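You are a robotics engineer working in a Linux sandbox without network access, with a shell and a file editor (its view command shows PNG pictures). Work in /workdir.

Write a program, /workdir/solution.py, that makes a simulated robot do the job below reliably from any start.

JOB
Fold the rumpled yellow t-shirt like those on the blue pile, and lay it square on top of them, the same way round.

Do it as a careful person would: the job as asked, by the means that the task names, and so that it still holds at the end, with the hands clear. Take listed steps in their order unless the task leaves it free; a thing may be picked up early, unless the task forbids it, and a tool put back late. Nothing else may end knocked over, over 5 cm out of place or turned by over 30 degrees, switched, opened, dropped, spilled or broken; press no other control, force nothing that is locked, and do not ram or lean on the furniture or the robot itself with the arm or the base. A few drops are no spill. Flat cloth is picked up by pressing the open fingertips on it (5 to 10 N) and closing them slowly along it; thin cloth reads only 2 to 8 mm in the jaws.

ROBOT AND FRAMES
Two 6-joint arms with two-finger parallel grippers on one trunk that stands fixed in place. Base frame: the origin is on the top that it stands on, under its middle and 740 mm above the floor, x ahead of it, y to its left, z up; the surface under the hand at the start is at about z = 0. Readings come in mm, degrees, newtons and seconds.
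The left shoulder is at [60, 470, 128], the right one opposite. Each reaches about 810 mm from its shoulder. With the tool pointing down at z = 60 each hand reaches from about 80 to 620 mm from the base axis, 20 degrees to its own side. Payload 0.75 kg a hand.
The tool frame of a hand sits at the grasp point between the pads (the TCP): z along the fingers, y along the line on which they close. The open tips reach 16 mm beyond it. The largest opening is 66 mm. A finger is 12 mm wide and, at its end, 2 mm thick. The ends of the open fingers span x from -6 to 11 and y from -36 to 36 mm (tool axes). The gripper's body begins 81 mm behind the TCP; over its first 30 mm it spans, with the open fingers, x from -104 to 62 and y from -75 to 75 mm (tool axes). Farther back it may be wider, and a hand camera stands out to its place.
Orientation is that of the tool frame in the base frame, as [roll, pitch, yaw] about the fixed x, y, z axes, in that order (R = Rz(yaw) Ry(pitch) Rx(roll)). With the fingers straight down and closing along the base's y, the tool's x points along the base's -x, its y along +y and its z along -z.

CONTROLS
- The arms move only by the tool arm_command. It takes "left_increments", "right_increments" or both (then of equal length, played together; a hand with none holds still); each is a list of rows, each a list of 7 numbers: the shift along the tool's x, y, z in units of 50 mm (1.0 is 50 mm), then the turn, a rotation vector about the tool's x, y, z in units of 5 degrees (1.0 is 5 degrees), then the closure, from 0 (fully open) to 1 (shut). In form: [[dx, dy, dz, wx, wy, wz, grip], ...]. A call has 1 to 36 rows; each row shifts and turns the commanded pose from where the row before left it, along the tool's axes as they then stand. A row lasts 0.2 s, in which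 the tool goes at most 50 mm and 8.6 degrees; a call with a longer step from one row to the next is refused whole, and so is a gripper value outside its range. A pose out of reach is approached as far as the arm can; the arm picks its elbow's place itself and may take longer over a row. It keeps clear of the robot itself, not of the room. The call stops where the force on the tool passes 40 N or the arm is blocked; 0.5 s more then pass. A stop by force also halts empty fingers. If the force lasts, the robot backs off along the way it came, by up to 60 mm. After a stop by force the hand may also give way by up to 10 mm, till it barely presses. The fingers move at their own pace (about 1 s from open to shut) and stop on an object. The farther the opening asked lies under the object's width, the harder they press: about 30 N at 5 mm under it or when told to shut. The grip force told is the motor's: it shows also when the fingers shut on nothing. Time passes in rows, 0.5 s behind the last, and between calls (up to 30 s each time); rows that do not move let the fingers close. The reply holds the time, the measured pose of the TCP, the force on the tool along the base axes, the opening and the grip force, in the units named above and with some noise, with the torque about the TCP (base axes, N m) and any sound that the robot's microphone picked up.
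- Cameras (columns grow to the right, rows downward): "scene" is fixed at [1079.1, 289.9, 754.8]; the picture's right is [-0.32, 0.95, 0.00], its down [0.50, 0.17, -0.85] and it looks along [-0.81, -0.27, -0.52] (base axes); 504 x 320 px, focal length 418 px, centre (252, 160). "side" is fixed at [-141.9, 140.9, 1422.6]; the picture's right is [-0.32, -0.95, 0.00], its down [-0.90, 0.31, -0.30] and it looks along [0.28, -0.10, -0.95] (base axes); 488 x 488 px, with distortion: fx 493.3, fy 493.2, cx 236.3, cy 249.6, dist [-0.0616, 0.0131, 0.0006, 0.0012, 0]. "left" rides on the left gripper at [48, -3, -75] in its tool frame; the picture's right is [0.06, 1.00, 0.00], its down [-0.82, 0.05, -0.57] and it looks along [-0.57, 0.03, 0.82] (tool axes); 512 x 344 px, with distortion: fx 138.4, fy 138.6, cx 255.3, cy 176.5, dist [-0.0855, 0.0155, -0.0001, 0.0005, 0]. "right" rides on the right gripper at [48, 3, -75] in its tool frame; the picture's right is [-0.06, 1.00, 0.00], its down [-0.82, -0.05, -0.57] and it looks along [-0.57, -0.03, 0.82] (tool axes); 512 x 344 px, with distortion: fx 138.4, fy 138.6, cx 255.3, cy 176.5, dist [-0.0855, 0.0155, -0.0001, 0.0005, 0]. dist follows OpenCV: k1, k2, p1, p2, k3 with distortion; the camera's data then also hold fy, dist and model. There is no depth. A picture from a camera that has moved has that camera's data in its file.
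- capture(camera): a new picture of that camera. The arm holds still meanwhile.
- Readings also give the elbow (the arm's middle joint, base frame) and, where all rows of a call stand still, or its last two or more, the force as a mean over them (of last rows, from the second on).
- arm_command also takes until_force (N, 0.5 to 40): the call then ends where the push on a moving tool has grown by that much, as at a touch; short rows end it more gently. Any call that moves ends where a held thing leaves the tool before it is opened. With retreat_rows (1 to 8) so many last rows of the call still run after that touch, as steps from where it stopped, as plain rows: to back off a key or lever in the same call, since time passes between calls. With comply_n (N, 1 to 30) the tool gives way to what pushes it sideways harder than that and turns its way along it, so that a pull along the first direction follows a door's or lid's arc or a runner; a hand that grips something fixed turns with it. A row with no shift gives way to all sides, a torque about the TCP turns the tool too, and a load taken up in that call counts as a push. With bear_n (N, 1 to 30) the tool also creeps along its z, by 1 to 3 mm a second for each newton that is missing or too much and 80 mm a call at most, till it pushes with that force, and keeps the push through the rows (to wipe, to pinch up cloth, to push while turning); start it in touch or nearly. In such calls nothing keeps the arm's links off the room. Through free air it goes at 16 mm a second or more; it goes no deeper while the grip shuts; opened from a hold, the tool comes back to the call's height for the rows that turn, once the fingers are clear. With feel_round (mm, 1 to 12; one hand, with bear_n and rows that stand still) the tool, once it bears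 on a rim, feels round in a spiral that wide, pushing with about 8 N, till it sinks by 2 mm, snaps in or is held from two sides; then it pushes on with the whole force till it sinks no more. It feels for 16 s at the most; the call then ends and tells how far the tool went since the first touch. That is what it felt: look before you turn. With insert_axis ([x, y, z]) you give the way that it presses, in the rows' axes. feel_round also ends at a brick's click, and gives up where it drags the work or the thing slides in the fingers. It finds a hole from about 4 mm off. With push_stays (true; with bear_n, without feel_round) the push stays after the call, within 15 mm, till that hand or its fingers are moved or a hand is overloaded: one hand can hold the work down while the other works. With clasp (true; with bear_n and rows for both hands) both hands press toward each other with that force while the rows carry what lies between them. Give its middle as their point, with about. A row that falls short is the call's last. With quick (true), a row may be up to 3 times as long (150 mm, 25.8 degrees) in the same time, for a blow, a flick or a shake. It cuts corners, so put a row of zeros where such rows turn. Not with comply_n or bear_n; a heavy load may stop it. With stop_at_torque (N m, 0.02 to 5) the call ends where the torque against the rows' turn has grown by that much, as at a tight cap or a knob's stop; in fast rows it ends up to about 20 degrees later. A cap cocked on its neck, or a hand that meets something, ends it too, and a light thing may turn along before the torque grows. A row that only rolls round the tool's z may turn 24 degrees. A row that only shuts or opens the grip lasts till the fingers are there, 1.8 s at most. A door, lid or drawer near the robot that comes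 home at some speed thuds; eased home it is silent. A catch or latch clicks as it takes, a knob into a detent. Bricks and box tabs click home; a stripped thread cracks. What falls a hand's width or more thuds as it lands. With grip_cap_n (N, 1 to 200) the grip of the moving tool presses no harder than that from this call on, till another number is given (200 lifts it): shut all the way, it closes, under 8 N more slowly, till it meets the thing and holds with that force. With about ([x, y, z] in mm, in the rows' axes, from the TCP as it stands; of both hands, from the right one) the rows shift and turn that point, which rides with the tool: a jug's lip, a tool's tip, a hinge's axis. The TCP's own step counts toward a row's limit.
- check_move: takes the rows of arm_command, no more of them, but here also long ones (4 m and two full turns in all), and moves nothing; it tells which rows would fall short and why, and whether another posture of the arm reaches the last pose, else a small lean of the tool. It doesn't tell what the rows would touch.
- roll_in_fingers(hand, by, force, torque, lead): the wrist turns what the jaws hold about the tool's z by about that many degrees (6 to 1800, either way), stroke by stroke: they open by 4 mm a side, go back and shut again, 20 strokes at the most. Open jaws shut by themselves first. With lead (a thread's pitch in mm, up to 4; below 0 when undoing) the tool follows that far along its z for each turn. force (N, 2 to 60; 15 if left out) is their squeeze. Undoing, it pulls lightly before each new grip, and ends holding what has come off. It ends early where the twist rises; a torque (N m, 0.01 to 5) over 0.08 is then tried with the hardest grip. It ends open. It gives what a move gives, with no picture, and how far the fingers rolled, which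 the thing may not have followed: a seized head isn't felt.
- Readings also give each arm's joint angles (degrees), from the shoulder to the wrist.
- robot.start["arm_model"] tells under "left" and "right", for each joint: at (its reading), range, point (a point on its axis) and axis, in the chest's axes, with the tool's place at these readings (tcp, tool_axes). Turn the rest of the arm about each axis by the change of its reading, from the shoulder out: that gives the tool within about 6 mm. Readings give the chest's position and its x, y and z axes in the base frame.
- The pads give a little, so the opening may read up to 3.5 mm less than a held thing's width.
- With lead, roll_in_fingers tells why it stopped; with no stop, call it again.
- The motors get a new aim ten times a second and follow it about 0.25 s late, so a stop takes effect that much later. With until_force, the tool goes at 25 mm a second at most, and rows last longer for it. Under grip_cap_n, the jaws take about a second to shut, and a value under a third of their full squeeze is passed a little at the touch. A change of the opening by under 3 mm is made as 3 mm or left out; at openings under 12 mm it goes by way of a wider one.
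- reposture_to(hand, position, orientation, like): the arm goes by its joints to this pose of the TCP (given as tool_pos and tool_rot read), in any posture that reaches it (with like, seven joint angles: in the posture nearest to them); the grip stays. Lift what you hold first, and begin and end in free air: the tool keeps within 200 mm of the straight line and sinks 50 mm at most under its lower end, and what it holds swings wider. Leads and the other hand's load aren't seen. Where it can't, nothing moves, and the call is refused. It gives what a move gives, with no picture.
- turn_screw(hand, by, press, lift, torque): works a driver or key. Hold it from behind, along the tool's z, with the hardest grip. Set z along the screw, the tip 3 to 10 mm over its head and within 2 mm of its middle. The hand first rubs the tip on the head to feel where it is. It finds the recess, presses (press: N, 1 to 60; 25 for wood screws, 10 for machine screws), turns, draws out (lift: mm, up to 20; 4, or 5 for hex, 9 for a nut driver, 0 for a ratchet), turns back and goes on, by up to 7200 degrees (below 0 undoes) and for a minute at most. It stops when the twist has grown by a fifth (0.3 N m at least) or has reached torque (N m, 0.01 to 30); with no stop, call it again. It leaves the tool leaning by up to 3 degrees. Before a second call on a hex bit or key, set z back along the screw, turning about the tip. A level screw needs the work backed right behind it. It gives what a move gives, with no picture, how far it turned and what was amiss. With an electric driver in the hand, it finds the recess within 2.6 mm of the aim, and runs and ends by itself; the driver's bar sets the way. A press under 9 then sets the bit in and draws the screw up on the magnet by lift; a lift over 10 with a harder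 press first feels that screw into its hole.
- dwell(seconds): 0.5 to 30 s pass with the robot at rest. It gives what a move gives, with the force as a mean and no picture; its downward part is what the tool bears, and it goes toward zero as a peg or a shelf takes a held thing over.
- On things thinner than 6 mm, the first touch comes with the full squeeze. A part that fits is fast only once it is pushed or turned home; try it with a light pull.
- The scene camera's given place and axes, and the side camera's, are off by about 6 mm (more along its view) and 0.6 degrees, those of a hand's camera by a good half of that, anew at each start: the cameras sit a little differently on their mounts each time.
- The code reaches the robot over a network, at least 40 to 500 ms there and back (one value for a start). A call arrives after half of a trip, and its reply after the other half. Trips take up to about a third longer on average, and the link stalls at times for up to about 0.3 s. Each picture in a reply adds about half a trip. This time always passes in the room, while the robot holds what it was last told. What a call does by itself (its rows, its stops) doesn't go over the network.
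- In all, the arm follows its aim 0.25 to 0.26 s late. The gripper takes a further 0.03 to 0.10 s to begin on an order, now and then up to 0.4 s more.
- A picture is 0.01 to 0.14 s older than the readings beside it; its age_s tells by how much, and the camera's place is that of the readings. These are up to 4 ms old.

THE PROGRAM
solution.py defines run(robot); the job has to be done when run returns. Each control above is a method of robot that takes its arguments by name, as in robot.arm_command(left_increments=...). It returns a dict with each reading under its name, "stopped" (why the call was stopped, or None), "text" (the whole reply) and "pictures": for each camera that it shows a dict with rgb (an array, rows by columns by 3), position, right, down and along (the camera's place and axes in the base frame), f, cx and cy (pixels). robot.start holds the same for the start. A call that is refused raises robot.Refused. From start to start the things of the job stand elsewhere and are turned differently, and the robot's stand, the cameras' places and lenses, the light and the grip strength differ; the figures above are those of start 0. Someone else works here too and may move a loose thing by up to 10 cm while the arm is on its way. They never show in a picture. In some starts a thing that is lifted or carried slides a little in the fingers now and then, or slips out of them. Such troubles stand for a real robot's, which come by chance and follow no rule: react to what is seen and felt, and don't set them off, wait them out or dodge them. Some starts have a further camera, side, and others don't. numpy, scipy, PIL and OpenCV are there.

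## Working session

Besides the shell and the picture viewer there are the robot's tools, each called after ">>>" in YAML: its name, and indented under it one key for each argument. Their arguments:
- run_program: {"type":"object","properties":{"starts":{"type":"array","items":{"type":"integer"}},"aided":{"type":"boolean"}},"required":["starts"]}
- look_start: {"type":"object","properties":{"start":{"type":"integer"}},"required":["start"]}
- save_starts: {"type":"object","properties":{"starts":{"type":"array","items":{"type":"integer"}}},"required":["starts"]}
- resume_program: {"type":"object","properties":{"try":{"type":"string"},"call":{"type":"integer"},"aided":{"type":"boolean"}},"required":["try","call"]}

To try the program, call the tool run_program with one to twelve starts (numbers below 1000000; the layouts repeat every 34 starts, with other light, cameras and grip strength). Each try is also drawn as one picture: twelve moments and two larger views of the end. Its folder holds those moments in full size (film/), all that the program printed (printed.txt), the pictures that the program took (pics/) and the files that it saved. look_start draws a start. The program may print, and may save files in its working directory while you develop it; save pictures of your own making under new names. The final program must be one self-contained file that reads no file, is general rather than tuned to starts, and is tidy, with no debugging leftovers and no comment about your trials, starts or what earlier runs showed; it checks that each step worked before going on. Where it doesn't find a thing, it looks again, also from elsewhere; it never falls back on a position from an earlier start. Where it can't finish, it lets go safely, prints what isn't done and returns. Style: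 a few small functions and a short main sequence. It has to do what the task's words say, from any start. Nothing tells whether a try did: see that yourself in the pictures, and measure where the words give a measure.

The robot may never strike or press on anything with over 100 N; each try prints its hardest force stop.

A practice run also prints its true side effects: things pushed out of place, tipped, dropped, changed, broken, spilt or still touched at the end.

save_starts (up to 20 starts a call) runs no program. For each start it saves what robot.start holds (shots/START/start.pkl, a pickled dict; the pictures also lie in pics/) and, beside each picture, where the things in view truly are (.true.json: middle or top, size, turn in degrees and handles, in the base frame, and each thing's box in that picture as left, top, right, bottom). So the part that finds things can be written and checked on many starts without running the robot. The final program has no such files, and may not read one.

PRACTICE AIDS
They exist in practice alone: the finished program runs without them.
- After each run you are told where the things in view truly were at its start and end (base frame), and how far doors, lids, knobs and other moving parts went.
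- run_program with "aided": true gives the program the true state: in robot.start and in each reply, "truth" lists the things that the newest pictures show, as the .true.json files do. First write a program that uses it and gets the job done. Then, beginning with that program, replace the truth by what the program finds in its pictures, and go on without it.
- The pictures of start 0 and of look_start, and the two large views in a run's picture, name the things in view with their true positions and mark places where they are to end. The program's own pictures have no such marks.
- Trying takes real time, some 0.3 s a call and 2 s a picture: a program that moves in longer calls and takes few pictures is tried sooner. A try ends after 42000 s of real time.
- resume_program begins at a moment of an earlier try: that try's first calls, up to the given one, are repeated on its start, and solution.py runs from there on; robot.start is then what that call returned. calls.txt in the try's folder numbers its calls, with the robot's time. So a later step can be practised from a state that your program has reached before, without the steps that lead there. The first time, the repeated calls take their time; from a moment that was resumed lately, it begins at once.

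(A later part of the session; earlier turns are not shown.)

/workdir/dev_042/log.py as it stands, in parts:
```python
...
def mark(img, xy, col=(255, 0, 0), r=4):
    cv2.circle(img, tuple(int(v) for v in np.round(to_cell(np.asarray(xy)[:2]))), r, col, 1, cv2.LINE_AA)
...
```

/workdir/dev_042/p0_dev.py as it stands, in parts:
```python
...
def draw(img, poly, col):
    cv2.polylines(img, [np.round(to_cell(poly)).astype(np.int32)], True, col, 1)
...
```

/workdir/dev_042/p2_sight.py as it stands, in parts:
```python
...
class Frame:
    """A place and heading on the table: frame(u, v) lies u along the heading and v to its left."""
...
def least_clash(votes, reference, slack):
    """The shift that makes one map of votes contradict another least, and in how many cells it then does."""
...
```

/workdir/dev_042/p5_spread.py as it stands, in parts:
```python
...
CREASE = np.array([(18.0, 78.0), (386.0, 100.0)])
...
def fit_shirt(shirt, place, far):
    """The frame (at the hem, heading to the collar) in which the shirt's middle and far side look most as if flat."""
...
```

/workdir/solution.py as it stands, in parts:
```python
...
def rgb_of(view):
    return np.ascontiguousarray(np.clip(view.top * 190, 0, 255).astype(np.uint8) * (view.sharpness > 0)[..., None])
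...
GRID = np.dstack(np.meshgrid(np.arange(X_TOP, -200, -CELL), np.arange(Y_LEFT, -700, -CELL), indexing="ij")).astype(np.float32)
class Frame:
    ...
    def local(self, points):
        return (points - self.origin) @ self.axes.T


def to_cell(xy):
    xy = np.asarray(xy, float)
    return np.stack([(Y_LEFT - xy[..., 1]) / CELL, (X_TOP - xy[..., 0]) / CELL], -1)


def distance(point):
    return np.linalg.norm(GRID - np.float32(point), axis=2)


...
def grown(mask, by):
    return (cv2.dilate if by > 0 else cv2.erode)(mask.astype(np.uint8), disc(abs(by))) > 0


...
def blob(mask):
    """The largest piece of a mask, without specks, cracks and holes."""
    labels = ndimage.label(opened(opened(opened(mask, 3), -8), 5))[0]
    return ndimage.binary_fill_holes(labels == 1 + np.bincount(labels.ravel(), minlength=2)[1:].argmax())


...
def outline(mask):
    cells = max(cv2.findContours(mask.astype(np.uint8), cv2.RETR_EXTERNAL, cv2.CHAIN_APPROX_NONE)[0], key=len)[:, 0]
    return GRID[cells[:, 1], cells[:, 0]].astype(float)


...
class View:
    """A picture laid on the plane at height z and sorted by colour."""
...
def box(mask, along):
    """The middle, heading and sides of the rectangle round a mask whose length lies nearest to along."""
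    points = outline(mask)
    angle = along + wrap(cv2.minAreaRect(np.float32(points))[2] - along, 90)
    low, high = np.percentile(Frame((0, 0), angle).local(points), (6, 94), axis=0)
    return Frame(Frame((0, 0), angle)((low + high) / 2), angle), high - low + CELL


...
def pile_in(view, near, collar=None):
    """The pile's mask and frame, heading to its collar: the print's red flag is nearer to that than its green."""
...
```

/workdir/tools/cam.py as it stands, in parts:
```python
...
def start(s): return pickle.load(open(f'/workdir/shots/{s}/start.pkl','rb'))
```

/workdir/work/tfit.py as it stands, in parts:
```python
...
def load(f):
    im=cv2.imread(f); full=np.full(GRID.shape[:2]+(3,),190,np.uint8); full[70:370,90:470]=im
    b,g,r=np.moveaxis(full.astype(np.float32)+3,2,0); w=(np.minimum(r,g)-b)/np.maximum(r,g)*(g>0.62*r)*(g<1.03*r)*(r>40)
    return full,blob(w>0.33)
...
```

View /workdir/view/a.png

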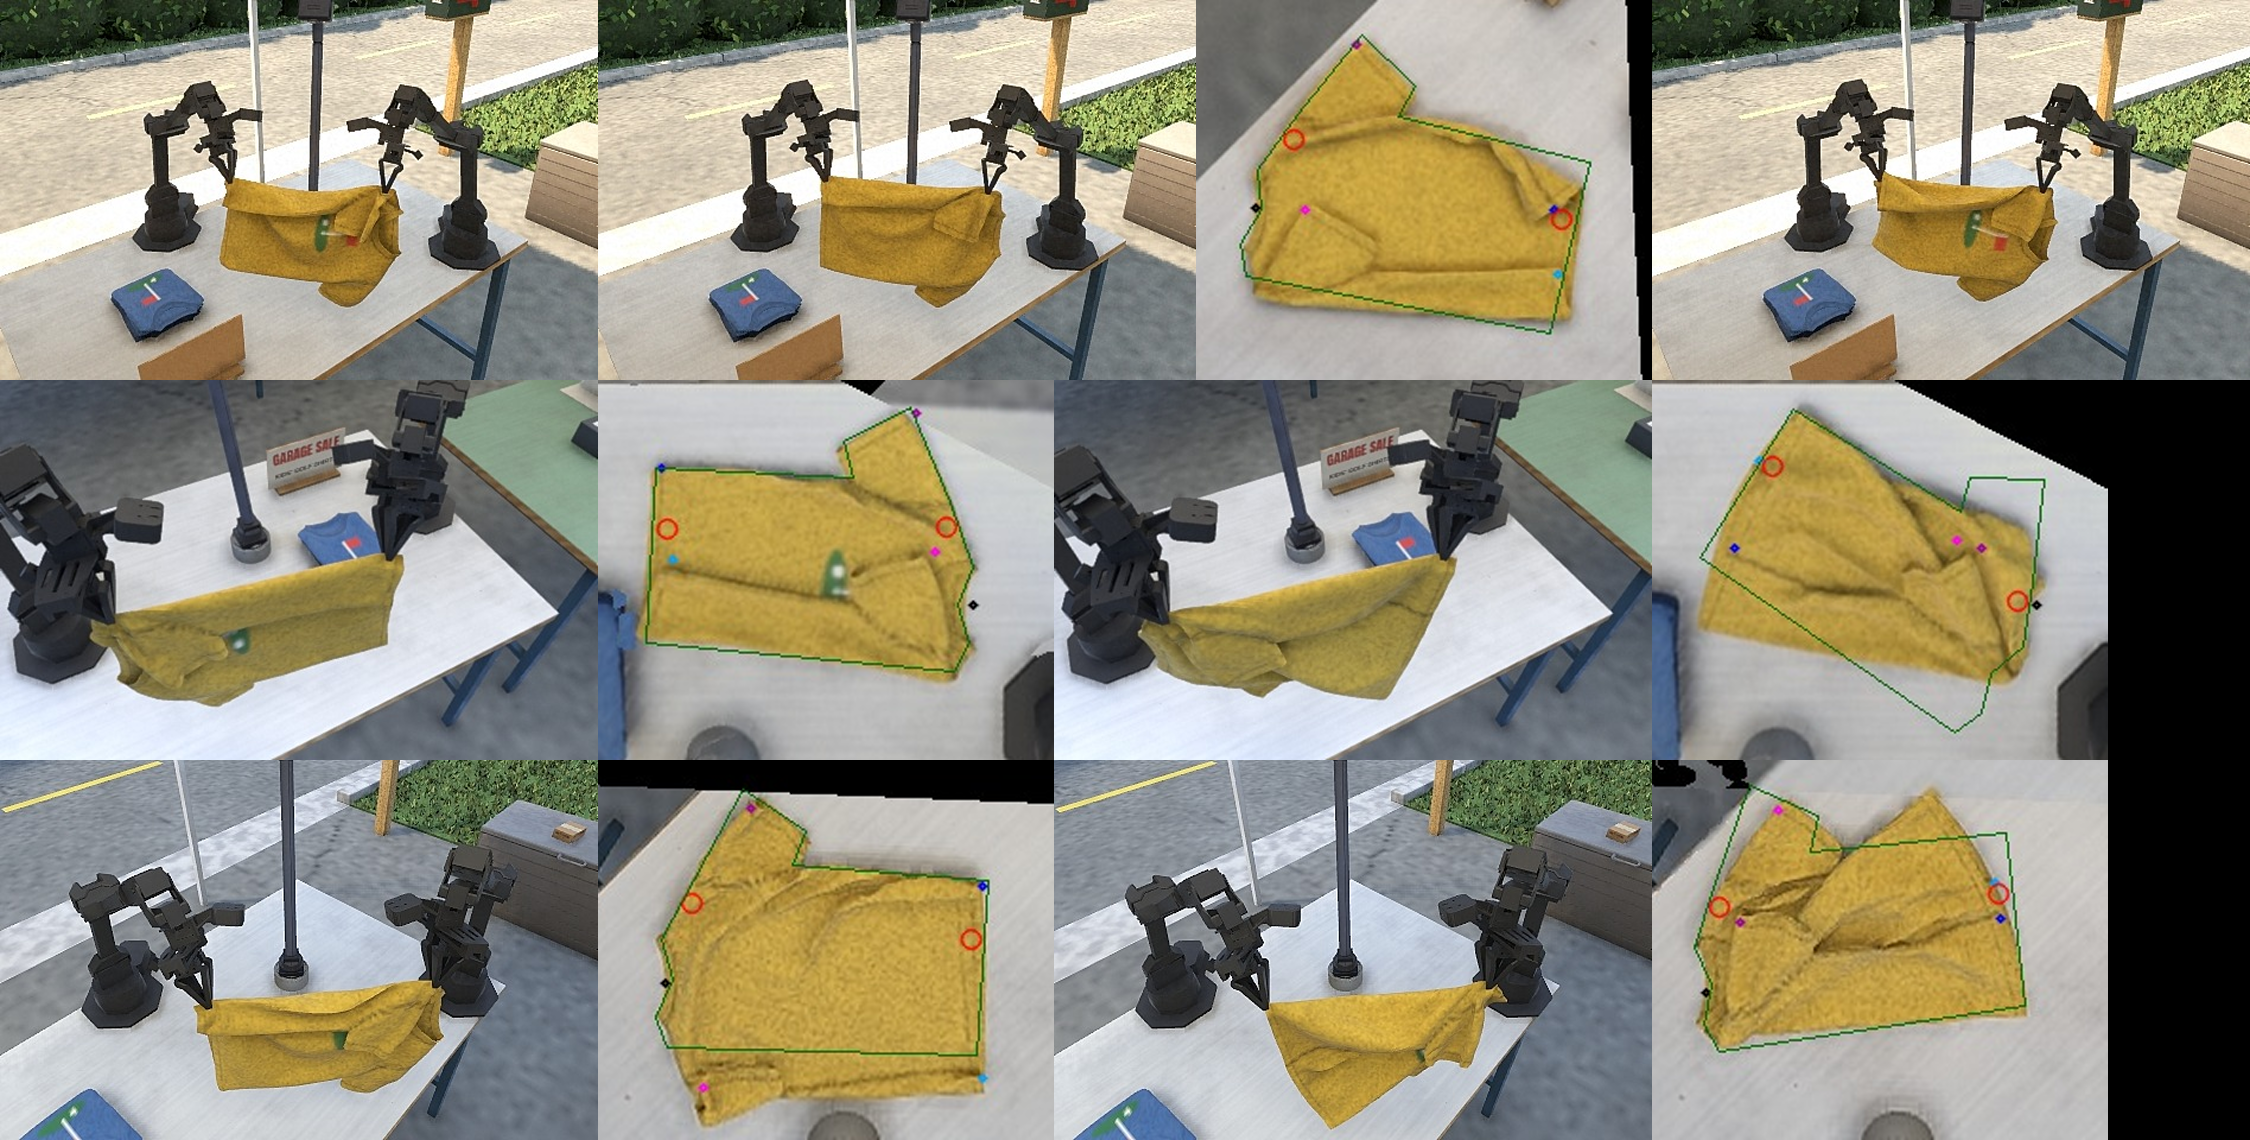

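```bash
cd /workdir && python - <<'E'
import glob,json
for s in range(34):
    T={}
    for f in glob.glob(f'shots/{s}/pics/*.true.json'):
        d=json.load(open(f)); d=d if isinstance(d,list) else d.get('things',d)
        for x in d:
            n=x['name']
            if 'yellow' in n or ('blue' in n and x['centre'][2]<20): continue
            T[n]=(x.get('centre'),x.get('size'),x.get('yaw'))
    print(s,T)
E
for s in 196 2; do grep -h -B1 "saved 25 hang\|saved 37 hang" runs/043_start$s/log.txt | cut -c1-150; done; grep -h "out of reach" runs/043_start{3,12,55,196}/log.txt | cut -c1-250 | head -8; cat tools/sim.py
```

```text
0 {'folded blue t-shirt': ([414.0, -370.0, 31.0], [189.0, 229.0, 21.0], -44.0)}
1 {'folded blue t-shirt': ([485.0, -441.0, 31.0], [189.0, 229.0, 21.0], -44.0)}
2 {'folded blue t-shirt': ([485.0, -441.0, 31.0], [189.0, 229.0, 21.0], -44.0)}
3 {'folded blue t-shirt': ([119.0, 205.0, 31.0], [189.0, 229.0, 21.0], 91.0)}
4 {'folded blue t-shirt': ([512.0, 414.0, 31.0], [189.0, 229.0, 21.0], 46.0)}
5 {'folded blue t-shirt': ([485.0, -441.0, 31.0], [189.0, 229.0, 21.0], -44.0)}
6 {'folded blue t-shirt': ([485.0, -441.0, 31.0], [189.0, 229.0, 21.0], -44.0)}
7 {'folded blue t-shirt': ([512.0, 414.0, 31.0], [189.0, 229.0, 21.0], 46.0), 'sale sign': ([332.0, 658.0, 71.0], [240.0, 60.0, 142.0], 45.0)}
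8 {'folded blue t-shirt': ([512.0, 414.0, 31.0], [189.0, 229.0, 21.0], 46.0)}
9 {'folded blue t-shirt': ([485.0, -441.0, 31.0], [189.0, 229.0, 21.0], -44.0)}
10 {'folded blue t-shirt': ([485.0, -441.0, 31.0], [189.0, 229.0, 21.0], -44.0)}
11 {'folded blue t-shirt': ([512.0, 414.0, 31.0], [189.0, 229.0, 21.0], 46.0), 'sale sign': ([332.0, 658.0, 71.0], [240.0, 60.0, 142.0], 45.0)}
12 {'folded blue t-shirt': ([219.0, 205.0, 31.0], [189.0, 229.0, 21.0], 91.0)}
13 {'folded blue t-shirt': ([415.0, -370.0, 31.0], [189.0, 229.0, 21.0], -44.0)}
14 {'folded blue t-shirt': ([512.0, 414.0, 31.0], [189.0, 229.0, 21.0], 46.0), 'sale sign': ([332.0, 658.0, 71.0], [240.0, 60.0, 142.0], 45.0)}
15 {'folded blue t-shirt': ([521.0, -476.0, 31.0], [189.0, 229.0, 21.0], -44.0)}
16 {'folded blue t-shirt': ([512.0, 414.0, 31.0], [189.0, 229.0, 21.0], 46.0), 'sale sign': ([332.0, 658.0, 71.0], [240.0, 60.0, 142.0], 45.0)}
17 {'folded blue t-shirt': ([441.0, 344.0, 31.0], [189.0, 229.0, 21.0], 46.0), 'sale sign': ([262.0, 587.0, 71.0], [240.0, 60.0, 142.0], 45.0)}
18 {'folded blue t-shirt': ([485.0, -441.0, 31.0], [189.0, 229.0, 21.0], -44.0)}
19 {'folded blue t-shirt': ([485.0, -441.0, 31.0], [189.0, 229.0, 21.0], -44.0)}
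20 {'folded blue t-shirt': ([512.0, 414.0, 31.0], [189.0, 229.0, 21.0], 46.0), 'sale sign': ([332.0, 658.0, 71.0], [240.0, 60.0, 142.0], 45.0)}
21 {}
22 {'folded blue t-shirt': ([512.0, 414.0, 31.0], [189.0, 229.0, 21.0], 46.0)}
23 {'folded blue t-shirt': ([512.0, 414.0, 31.0], [189.0, 229.0, 21.0], 46.0), 'sale sign': ([332.0, 658.0, 71.0], [240.0, 60.0, 142.0], 45.0)}
24 {'folded blue t-shirt': ([512.0, 414.0, 31.0], [189.0, 229.0, 21.0], 46.0), 'sale sign': ([332.0, 658.0, 71.0], [240.0, 60.0, 142.0], 45.0)}
25 {'folded blue t-shirt': ([485.0, -441.0, 31.0], [189.0, 229.0, 21.0], -44.0)}
26 {'folded blue t-shirt': ([119.0, 205.0, 31.0], [189.0, 229.0, 21.0], 91.0)}
27 {'folded blue t-shirt': ([119.0, 205.0, 31.0], [189.0, 229.0, 21.0], 91.0)}
28 {'folded blue t-shirt': ([119.0, 205.0, 31.0], [189.0, 229.0, 21.0], 91.0)}
29 {'folded blue t-shirt': ([512.0, 414.0, 31.0], [189.0, 229.0, 21.0], 46.0), 'sale sign': ([332.0, 658.0, 71.0], [240.0, 60.0, 142.0], 45.0)}
30 {'folded blue t-shirt': ([512.0, 414.0, 31.0], [189.0, 229.0, 21.0], 46.0)}
31 {'folded blue t-shirt': ([485.0, -441.0, 31.0], [189.0, 229.0, 21.0], -44.0)}
32 {'folded blue t-shirt': ([512.0, 414.0, 31.0], [189.0, 229.0, 21.0], 46.0), 'sale sign': ([332.0, 658.0, 71.0], [240.0, 60.0, 142.0], 45.0)}
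33 {'folded blue t-shirt': ([512.0, 414.0, 31.0], [189.0, 229.0, 21.0], 46.0)}
[ 3497] t=240.4 | l [438, 68, 393] e[4, 1, -18] w1.9 F[0, -1, -2] | r [384, -316, 413] e[-2, 6, -3] w3.7 F[-5, -2, -7]  
[ 3500] saved 25 hang
[ 4087] t=310.2 | l [408, 234, 403] e[0, -7, -12] w3.8 F[0, -1, -4] | r [427, -131, 398] e[2, 8, -15] w2.7 F[1, 2, -2]  
[ 4091] saved 37 hang
[ 2923] t=193.8 | l [220, -46, 32] e[6, 5, -7] w2.0 F[0, -7, 1] | r [259, -427, 48] e[12, -1, 9] w3.5 F[4, 0, 0]  ["right hand out of reach, approached as far as the arm can: row 15 (row 15: the arm would meet the robot's body; short by 9.0 mm and 0.
[ 2939] t=195.0 | l [220, -44, 35] e[35, 10, -128] w40.0 F[0, 6, 0] | r [259, -427, 48] e[42, 1, -115] w40.5 F[2, 1, 0]  ["right hand out of reach, approached as far as the arm can: row 1 (row 1: the arm would meet the robot's body; short by 10.0 mm 
[ 3809] t=252.9 | l [227, -71, 36] e[1, -3, -3] w4.2 F[2, -7, 0] | r [267, -459, 46] e[7, -1, 7] w3.5 F[2, 0, 0]  ["right hand out of reach, approached as far as the arm can: row 15 (row 15: the arm would meet the robot's body; short by 8.0 mm and 0.
[ 3840] t=254.6 | l [227, -67, 30] e[31, 3, -133] w40.2 F[1, -11, -1] | r [267, -459, 46] e[36, 1, -117] w40.5 F[4, 1, 0]  ["right hand out of reach, approached as far as the arm can: row 1 (row 1: the arm would meet the robot's body; short by 5.0 mm
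[ 3588] t=201.9 | l [228, -57, 27] e[2, 4, -12] w3.5 F[2, -12, 0] | r [267, -462, 45] e[6, 3, 6] w2.6 F[3, 1, 0]  ["right hand out of reach, approached as far as the arm can: row 15 (row 15: the arm would meet the robot's body; short by 4.0 mm and 0.
[ 3607] t=202.9 | l [228, -54, 30] e[32, 9, -133] w40.6 F[0, 3, -3] | r [267, -462, 44] e[35, 4, -119] w39.7 F[0, 2, 0]  ["right hand out of reach, approached as far as the arm can: row 1 (row 1: the arm would meet the robot's body; short by 6.0 mm a
[ 4231] t=257.0 | l [228, -70, 40] e[3, -4, 1] w3.2 F[1, -5, 1] | r [270, -483, 46] e[8, 2, 6] w3.2 F[4, 1, 0]  ["right hand out of reach, approached as far as the arm can: row 15 (row 15: the arm would meet the robot's body; short by 8.0 mm and 0.0 
[ 4254] t=258.6 | l [228, -66, 35] e[33, 2, -128] w40.3 F[0, -5, 0] | r [269, -484, 45] e[37, 3, -118] w40.3 F[2, 0, 0]  ["right hand out of reach, approached as far as the arm can: row 1 (row 1: the arm would meet the robot's body; short by 6.0 mm a
"""Scripted stand-in with a flat renderer: catches crashes and unreachable waypoints."""
import sys,os,pickle,json,inspect,numpy as np,cv2
from scipy.spatial.transform import Rotation as R
sys.path.insert(0,'/workdir/tools')
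from fake import Fake
n=int(sys.argv[1]);wrong=len(sys.argv)>2 and sys.argv[2]=='wrong';d=f'/tmp/fake_start{n}';os.system(f'rm -rf {d}');os.makedirs(d);os.chdir(d)
G={};exec(compile(open('/workdir/solution.py').read(),'/workdir/solution.py','exec'),G);globals().update({k:G[k] for k in('Frame','SHIRT','CORNERS','PILE','direction','GRID','painted','to_cell','HANDS')})
def up(name):
    for f in inspect.stack(0):
        if f.function==name: return f.frame.f_locals
class Sim(Fake):
    def __init__(s,n):
        super().__init__(n);T=json.load(open(f'/workdir/shots/{n%34}/pics/000_scene.true.json'))['things']+s.start['truth']+json.load(open(f'/workdir/shots/{n%34}/pics/000_left.true.json'))['things']+json.load(open(f'/workdir/shots/{n%34}/pics/000_right.true.json'))['things']
        t=[x for x in T if 'blue' in x['name'] and x['centre'][2]>20][0];s.pile=Frame(t['centre'][:2],t['yaw']+90)
        y=[x for x in T if 'yellow' in x['name']][0];s.poly=Frame(y['centre'][:2],20)([(110,0),(60,70),(0,100),(-90,60),(-100,-50),(0,-95)]);s.red=None;s.on=False;s.lays=0
        X,Y=GRID[...,0],GRID[...,1];c=s.pile.origin
        s.table=(X<c[0]+381) if c[0]<300 else (X-Y<640) if c[1]>0 else (X+Y<652)
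        s.start.pop('truth');s.start['t']=0;s.r=dict(s.start);s.worst=0
    def arm_command(s,**k):
        r=super().arm_command(**k)
        for h in HANDS:
            if r[h+'_gripper_width']<=3: r[h+'_gripper_width']=7.
        L=up('take_lowest')
        if L and 'lane' in L and not up('pinch'): s.poly=L['lane']([(60,0),(200,70),(L['length']-80,10),(200,-70)])
        if up('release'):
            if (L:=up('open_up')) and 'line' in L:
                g=np.sign(L['corner'][1]);s.poly=L['line'](np.array([(0,0),(190,-150),(220,-110),(300,-150),(200,-330),(0,-450)])*[1,g]+L['corner']);s.lays=0
            elif (L:=up('lay_side')) and 'line' in L:
                f=L['place'];s.lays+=1;s.red=f(220,0) if s.lays==1 else None
                s.poly=f(SHIRT);s.flat=f
            elif (L:=up('turn_over')) and 'line' in L: s.red=None;s.poly=s.flat(G['FOLDED_ONCE']*[1,L['room'].far])
            elif (L:=up('fold_hem')): s.poly=s.flat([(200,90),(423,90),(423,-90),(200,-90)])
            elif (L:=up('fold_side')): s.poly=s.flat([(0,82),(420,92),(420,-92),(0,-82)])
            elif up('lay_on_pile'): s.on=True
        if (L:=up('slide_pile')) and 'u' in L and not up('find_pile'): s.pile=Frame(L['pile'].origin+L['u']*direction(L['angle']),s.pile.angle)
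        return r
    def capture(s,camera):
        p=dict(s.start['pictures'][camera])
        if camera in HANDS:
            Q0=R.from_euler('xyz',s.start[camera+'_tool_rot'],degrees=True);Q=R.from_euler('xyz',s.r[camera+'_tool_rot'],degrees=True)*Q0.inv()
            p['position']=Q.apply(np.array(p['position'])-s.start[camera+'_tool_pos'])+s.r[camera+'_tool_pos']
            for k in('right','down','along'): p[k]=Q.apply(np.array(p[k],float))
        p['dist']=[0]*5;H,W=p['rgb'].shape[:2];u,v=np.meshgrid(np.arange(W),np.arange(H))
        ray=((u-p['cx'])/p['f'])[...,None]*np.array(p['right'])+((v-p['cy'])/p.get('fy',p['f']))[...,None]*np.array(p['down'])+np.array(p['along'])
        img=np.full((H,W,3),120,np.uint8)
        def put(mask,z,col):
            t=(z-p['position'][2])/np.minimum(ray[...,2],-1e-3);c=to_cell(np.array(p['position'][:2])+t[...,None]*ray[...,:2]).astype(np.float32)
            img[cv2.remap(mask.astype(np.uint8),c[...,0],c[...,1],cv2.INTER_NEAREST)>0]=col
        put(s.table,0,(205,205,205))
        if not s.on: put(painted(s.poly),3,(190,152,58))
        if s.red is not None: put(painted(s.red+CORNERS*18),3,(220,70,60))
        put(painted(s.pile(PILE)),41,(60,100,165));put(painted(s.pile(CORNERS*15+[-78,0])),41,(50,130,70))
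        if s.on: put(painted(s.pile(PILE*1.03)),60,(190,152,58))
        put(painted(s.pile(CORNERS*18)),60 if s.on else 41,(220,70,60))
        p['rgb']=img;s.r['t']+=0.3;return {'pictures':{camera:p}}
S=Sim(n);G['run'](S);print(n,'t=%.0f'%S.r['t'])
os.system(r"grep -v ' t=\|saved\|sight\|closed' log.txt | cut -c8-150 | head -40")
```

```bash
cd /workdir && cat > tools/pic.py <<'E'
import json,cv2,numpy as np,os
def load(f):
    p=json.load(open(f.replace('.png','.json')));p['rgb']=cv2.imread(f)[...,::-1].copy();return p
def program():
    cwd=os.getcwd();os.makedirs('/tmp/x_start1',exist_ok=True);os.chdir('/tmp/x_start1');G={};exec(open('/workdir/solution.py').read(),G);os.chdir(cwd);return G
E
cat runs/043_start17/pics/125_left.json; python - <<'E'
import sys,pickle;sys.path.insert(0,'tools')
from pic import *
globals().update(program())
print([(j['range']) for j in pickle.load(open('shots/0/start.pkl','rb'))['arm_model']['left']['joints']])
T=[]
for s,a,b in ((17,'125_left','144_left'),(55,'121_left','141_left'),(4,'139_left','158_left'),(7,'130_left','148_left'),(8,'176_left','194_left')):
    A,B=load(f'runs/043_start{s}/pics/{a}.png'),load(f'runs/043_start{s}/pics/{b}.png')
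    v=View(A,'left',38);top,pile=pile_in(v,GRID[blob(v.blue&(v.sharpness>0.3))].mean(0));L=pile.local(outline(top))
    w=View(B,'left',58);y=blob(w.yellow&(w.sharpness>0)&(distance(pile.origin)<300));M=pile.local(outline(y))
    print(s,'cam',pile.local(np.array(A['position'][:2])).round(),A['position'][2],'box',box(top,pile.angle)[1].round(),L.min(0).round(),L.max(0).round(),'flag',pile.local(GRID[v.red&top].mean(0)).round(),'green',pile.local(GRID[v.green&grown(top,-5)].mean(0)).round(),'| yellow',M.min(0).round(),M.max(0).round(),'flag',pile.local(GRID[w.red&y].mean(0)).round())
    col=[]
    for vv in (v,w):
        uu=np.dstack(np.meshgrid(np.arange(170,-170,-.8),np.arange(150,-150,-.8),indexing='ij'));c=to_cell(pile.origin+uu@pile.axes).astype(np.float32)
        im=cv2.remap(rgb_of(vv),c[...,0],c[...,1],cv2.INTER_CUBIC);cv2.rectangle(im,(int((150-94.5)/.8),int((170-114.5)/.8)),(int((150+94.5)/.8),int((170+114.5)/.8)),(255,0,0),1);col.append(im)
    T.append(np.vstack(col))
cv2.imwrite('view/a.png',np.hstack(T)[...,::-1])
E
```

```text
{"position": [274.2, 179.6, 367.4], "right": [0.7562, 0.6544, 0.0005], "down": [0.5352, -0.619, 0.5748], "along": [0.3764, -0.4343, -0.8183], "f": 138.4, "cx": 255.3, "cy": 176.5, "fy": 138.6, "dist": [-0.0855, 0.0155, -0.0001, 0.0005, 0], "model": "radial", "age_s": 0.113}Traceback (most recent call last):
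  File "<stdin>", line 4, in <module>
KeyError: 'joints'
```

View /workdir/view/a.png

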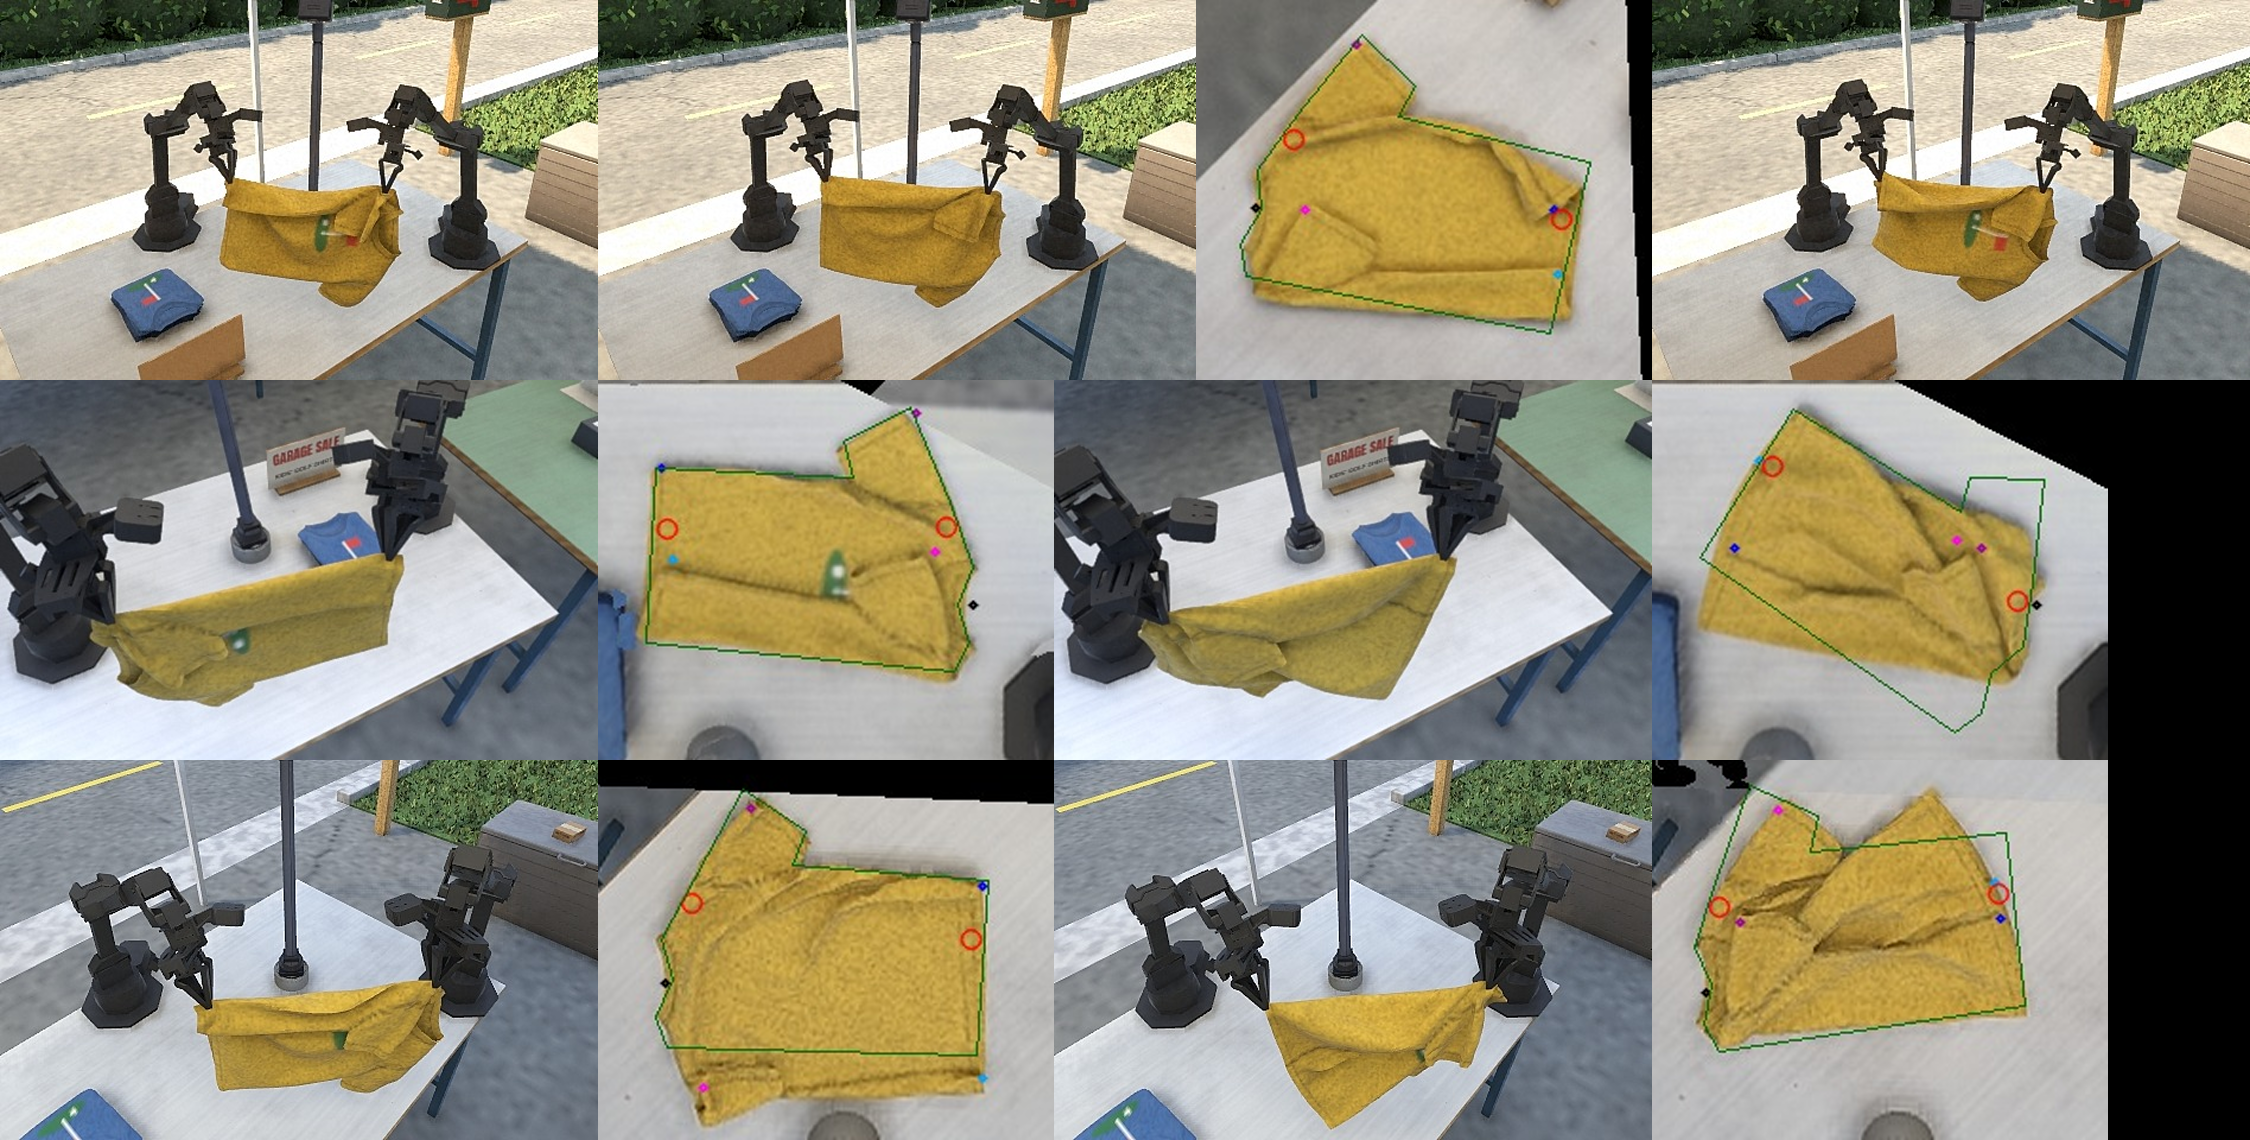

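```bash
cd /workdir && python - <<'E'
import sys,pickle;sys.path.insert(0,'tools')
from pic import *
globals().update(program())
m=pickle.load(open('shots/0/start.pkl','rb'))['arm_model']['left'];print(m['range'] if isinstance(m,dict) else m)
T=[]
for s,a,b in ((17,'125_left','144_left'),(55,'121_left','141_left'),(4,'139_left','158_left'),(7,'130_left','148_left'),(8,'176_left','194_left')):
    A,B=load(f'runs/043_start{s}/pics/{a}.png'),load(f'runs/043_start{s}/pics/{b}.png')
    v=View(A,'left',38);top,pile=pile_in(v,GRID[blob(v.blue&(v.sharpness>0.3))].mean(0));L=pile.local(outline(top))
    w=View(B,'left',58);y=blob(w.yellow&(w.sharpness>0)&(distance(pile.origin)<300));M=pile.local(outline(y))
    print(s,'cam',pile.local(np.array(A['position'][:2])).round(),A['position'][2],'box',box(top,pile.angle)[1].round(),L.min(0).round(),L.max(0).round(),'flag',pile.local(GRID[v.red&top].mean(0)).round(),'green',pile.local(GRID[v.green&grown(top,-5)].mean(0)).round(),'| yellow',M.min(0).round(),M.max(0).round(),'flag',pile.local(GRID[w.red&y].mean(0)).round())
    col=[]
    for vv in (v,w):
        uu=np.dstack(np.meshgrid(np.arange(170,-170,-.8),np.arange(150,-150,-.8),indexing='ij'));c=to_cell(pile.origin+uu@pile.axes).astype(np.float32)
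        im=cv2.remap(rgb_of(vv),c[...,0],c[...,1],cv2.INTER_CUBIC);cv2.rectangle(im,(int((150-94.5)/.8),int((170-114.5)/.8)),(int((150+94.5)/.8),int((170+114.5)/.8)),(255,0,0),1);col.append(im)
    T.append(np.vstack(col))
cv2.imwrite('view/a.png',np.hstack(T)[...,::-1])
E
```

```text
[[-175.0, 175.0], [-104.0, 70.0], [0.0, 0.0], [2.0, 178.0], [-175.0, 175.0], [-105.0, 126.0], [-175.0, 175.0]]
17 cam [11. -7.] 367.4 box [208. 175.] [-104.  -88.] [107.  88.] flag [ -3. -21.] green [-77.  -2.] | yellow [ -98. -108.] [125.  92.] flag [  8. -19.]
55 cam [13. -5.] 364.0 box [202. 172.] [-101.  -86.] [105.  86.] flag [ -3. -18.] green [-75.   1.] | yellow [-97. -94.] [120. 104.] flag [  6. -16.]
4 cam [-10.   2.] 361.6 box [208. 176.] [-104.  -88.] [107.  89.] flag [ -1. -21.] green [-76.  -3.] | yellow [-104. -107.] [118.  98.] flag [  7. -16.]
7 cam [-8. -7.] 365.5 box [207. 174.] [-104.  -87.] [107.  87.] flag [ -2. -20.] green [-75.   2.] | yellow [-104.  -93.] [119. 116.] flag [-13.   8.]
8 cam [-15.   0.] 361.2 box [204. 175.] [-102.  -88.] [107.  89.] flag [ -1. -21.] green [-75.  -3.] | yellow [ -98. -110.] [120.  98.] flag [ 11. -15.]
```

View /workdir/view/a.png

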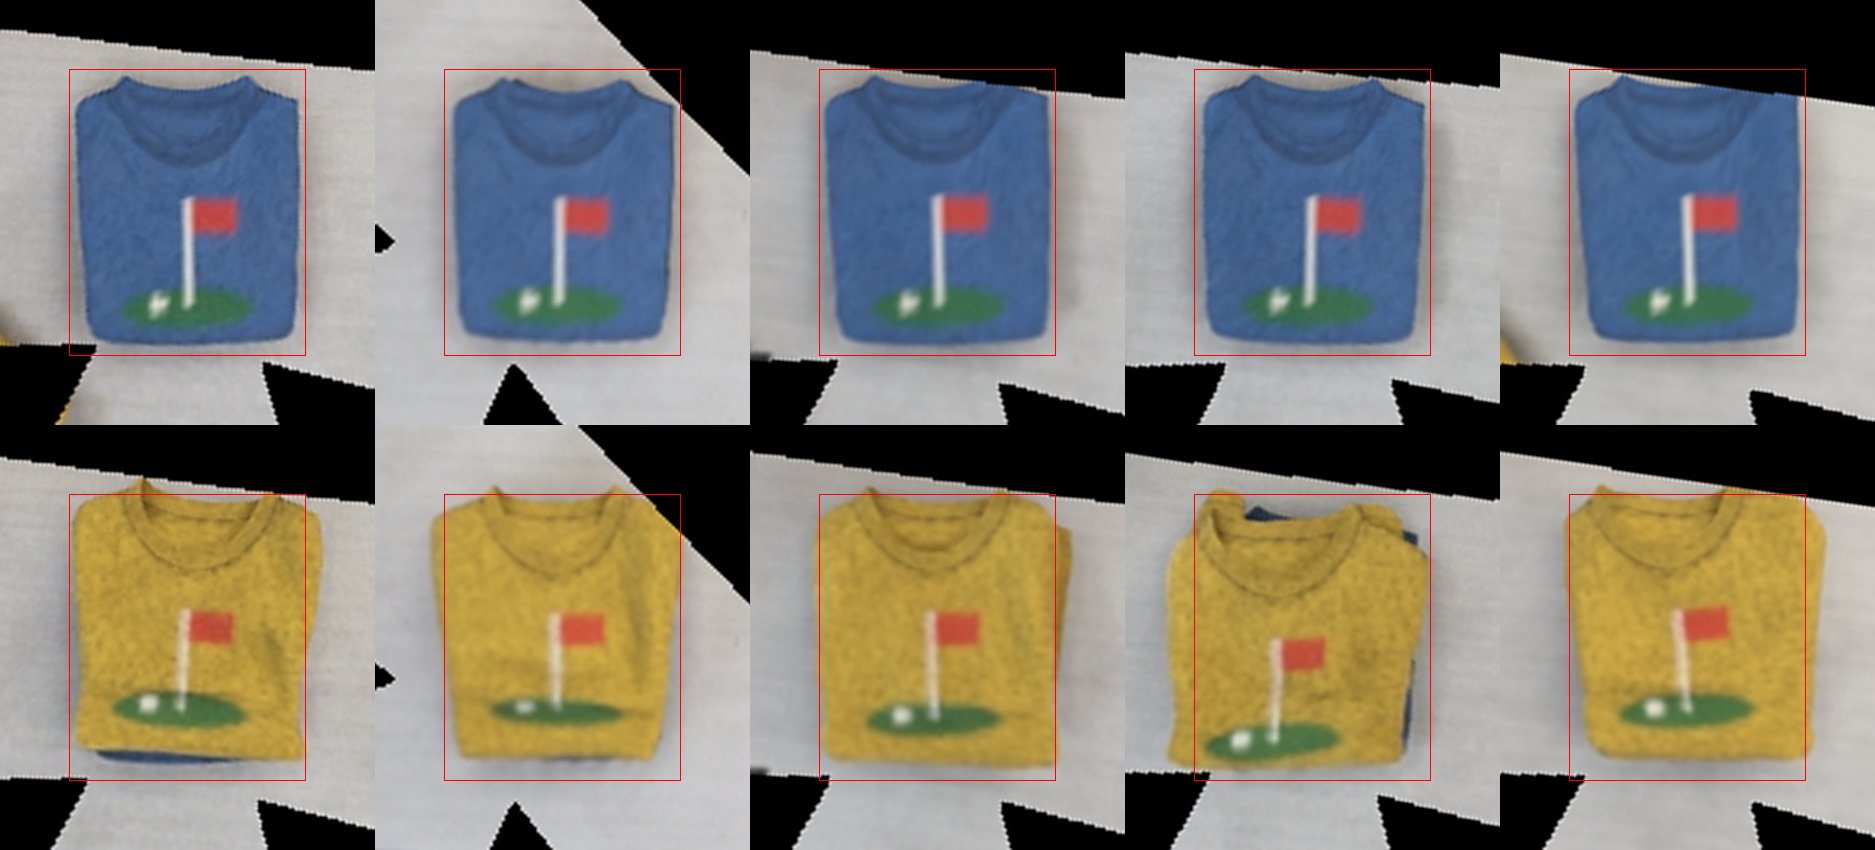

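```bash
cd /workdir
cat > /tmp/w.py <<'E'
import sys,glob;sys.path.insert(0,'/workdir/tools')
from pic import *
globals().update(program())
T=[]
for s in (0,1,13,2,4,8,17,7,196,55):
    F=sorted(glob.glob(f'/workdir/runs/043_start{s}/pics/*.png'));N=[f.split('_')[-1][:-4] for f in F];far=-1 if s in(0,1,13,2) else 1;n=0
    for i in range(len(F)-2):
        if N[i] in('scene','side') and {N[i+1],N[i+2]}=={'left','right'}:
            v=View(load(F[i]),N[i],3);m=blob(v.yellow&v.known&(distance((280,0))<420))
            if m.sum()*6.25<80000: continue
            fr,like=fit_shirt(m,Frame((0,0),-90*far),far)
            if like<0.94: continue
            out=[]
            for k,c in zip((1,2),CREASE):
                P=load(F[i+k]);p=fr(c*[1,far])
                if abs(fr.local(np.array(P['position'][:2]))[1]*far-c[1])>45: break
                w=View(P,N[i+k],3);r=[]
                for R in (110,150,190):
                    votes=w.votes(w.yellow)*(distance(p)<R)
                    sh=-least_clash(votes,np.where(m,1,-1),60)[0];r.append((fr.axes@sh*[1,far]).round().astype(int).tolist())
                out.append(r)
                if k==2 and n<1:
                    img=rgb_of(w);draw(img,outline(m)+sh,(255,0,0));mark(img,p+sh);cc,rr=np.round(to_cell(p)).astype(int);T.append(cv2.resize(img[rr-80:rr+100,cc-60:cc+60],None,fx=3,fy=3));n+=1
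            if len(out)==2: print(s,N[i],'%.2f'%like,'hem',out[0],'shoulder',out[1])
T+=[T[0]*0]*(-len(T)%5);cv2.imwrite('/workdir/view/a.png',np.vstack([np.hstack(T[i:i+5]) for i in range(0,len(T),5)])[...,::-1])
E
python /tmp/w.py
```

```text
0 scene 0.97 hem [[-7, 8], [-7, 8], [-7, 8]] shoulder [[-17, 1], [-17, 1], [-20, 6]]
0 scene 0.96 hem [[-5, 2], [-5, 2], [-5, 2]] shoulder [[-18, 2], [-18, 2], [-20, 7]]
1 side 0.98 hem [[0, 0], [0, 0], [0, 0]] shoulder [[12, -5], [12, -8], [12, -8]]
13 side 0.97 hem [[-4, 6], [-4, 6], [-4, 4]] shoulder [[-22, 6], [-22, 6], [-26, 17]]
13 side 0.96 hem [[-4, 6], [-4, 6], [-5, 3]] shoulder [[-21, 15], [-23, 20], [-23, 18]]
2 scene 0.97 hem [[8, -5], [8, -5], [8, -5]] shoulder [[10, -20], [13, -25], [15, -25]]
2 scene 0.97 hem [[7, 1], [8, -2], [8, -4]] shoulder [[12, -27], [12, -24], [12, -27]]
2 scene 0.96 hem [[8, -4], [8, -4], [8, -7]] shoulder [[12, -24], [15, -24], [15, -24]]
2 scene 0.97 hem [[8, -2], [8, -4], [8, -4]] shoulder [[13, -26], [13, -24], [15, -23]]
2 scene 0.96 hem [[8, -2], [8, -2], [8, -4]] shoulder [[12, -21], [12, -21], [15, -24]]
2 scene 0.97 hem [[7, -1], [7, -3], [7, -3]] shoulder [[9, -21], [11, -26], [13, -28]]
17 side 0.96 hem [[-1, -13], [-1, -13], [-1, -13]] shoulder [[8, -20], [8, -20], [8, -20]]
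55 side 0.94 hem [[3, -8], [1, -8], [0, -13]] shoulder [[2, -5], [2, -3], [2, -5]]
```

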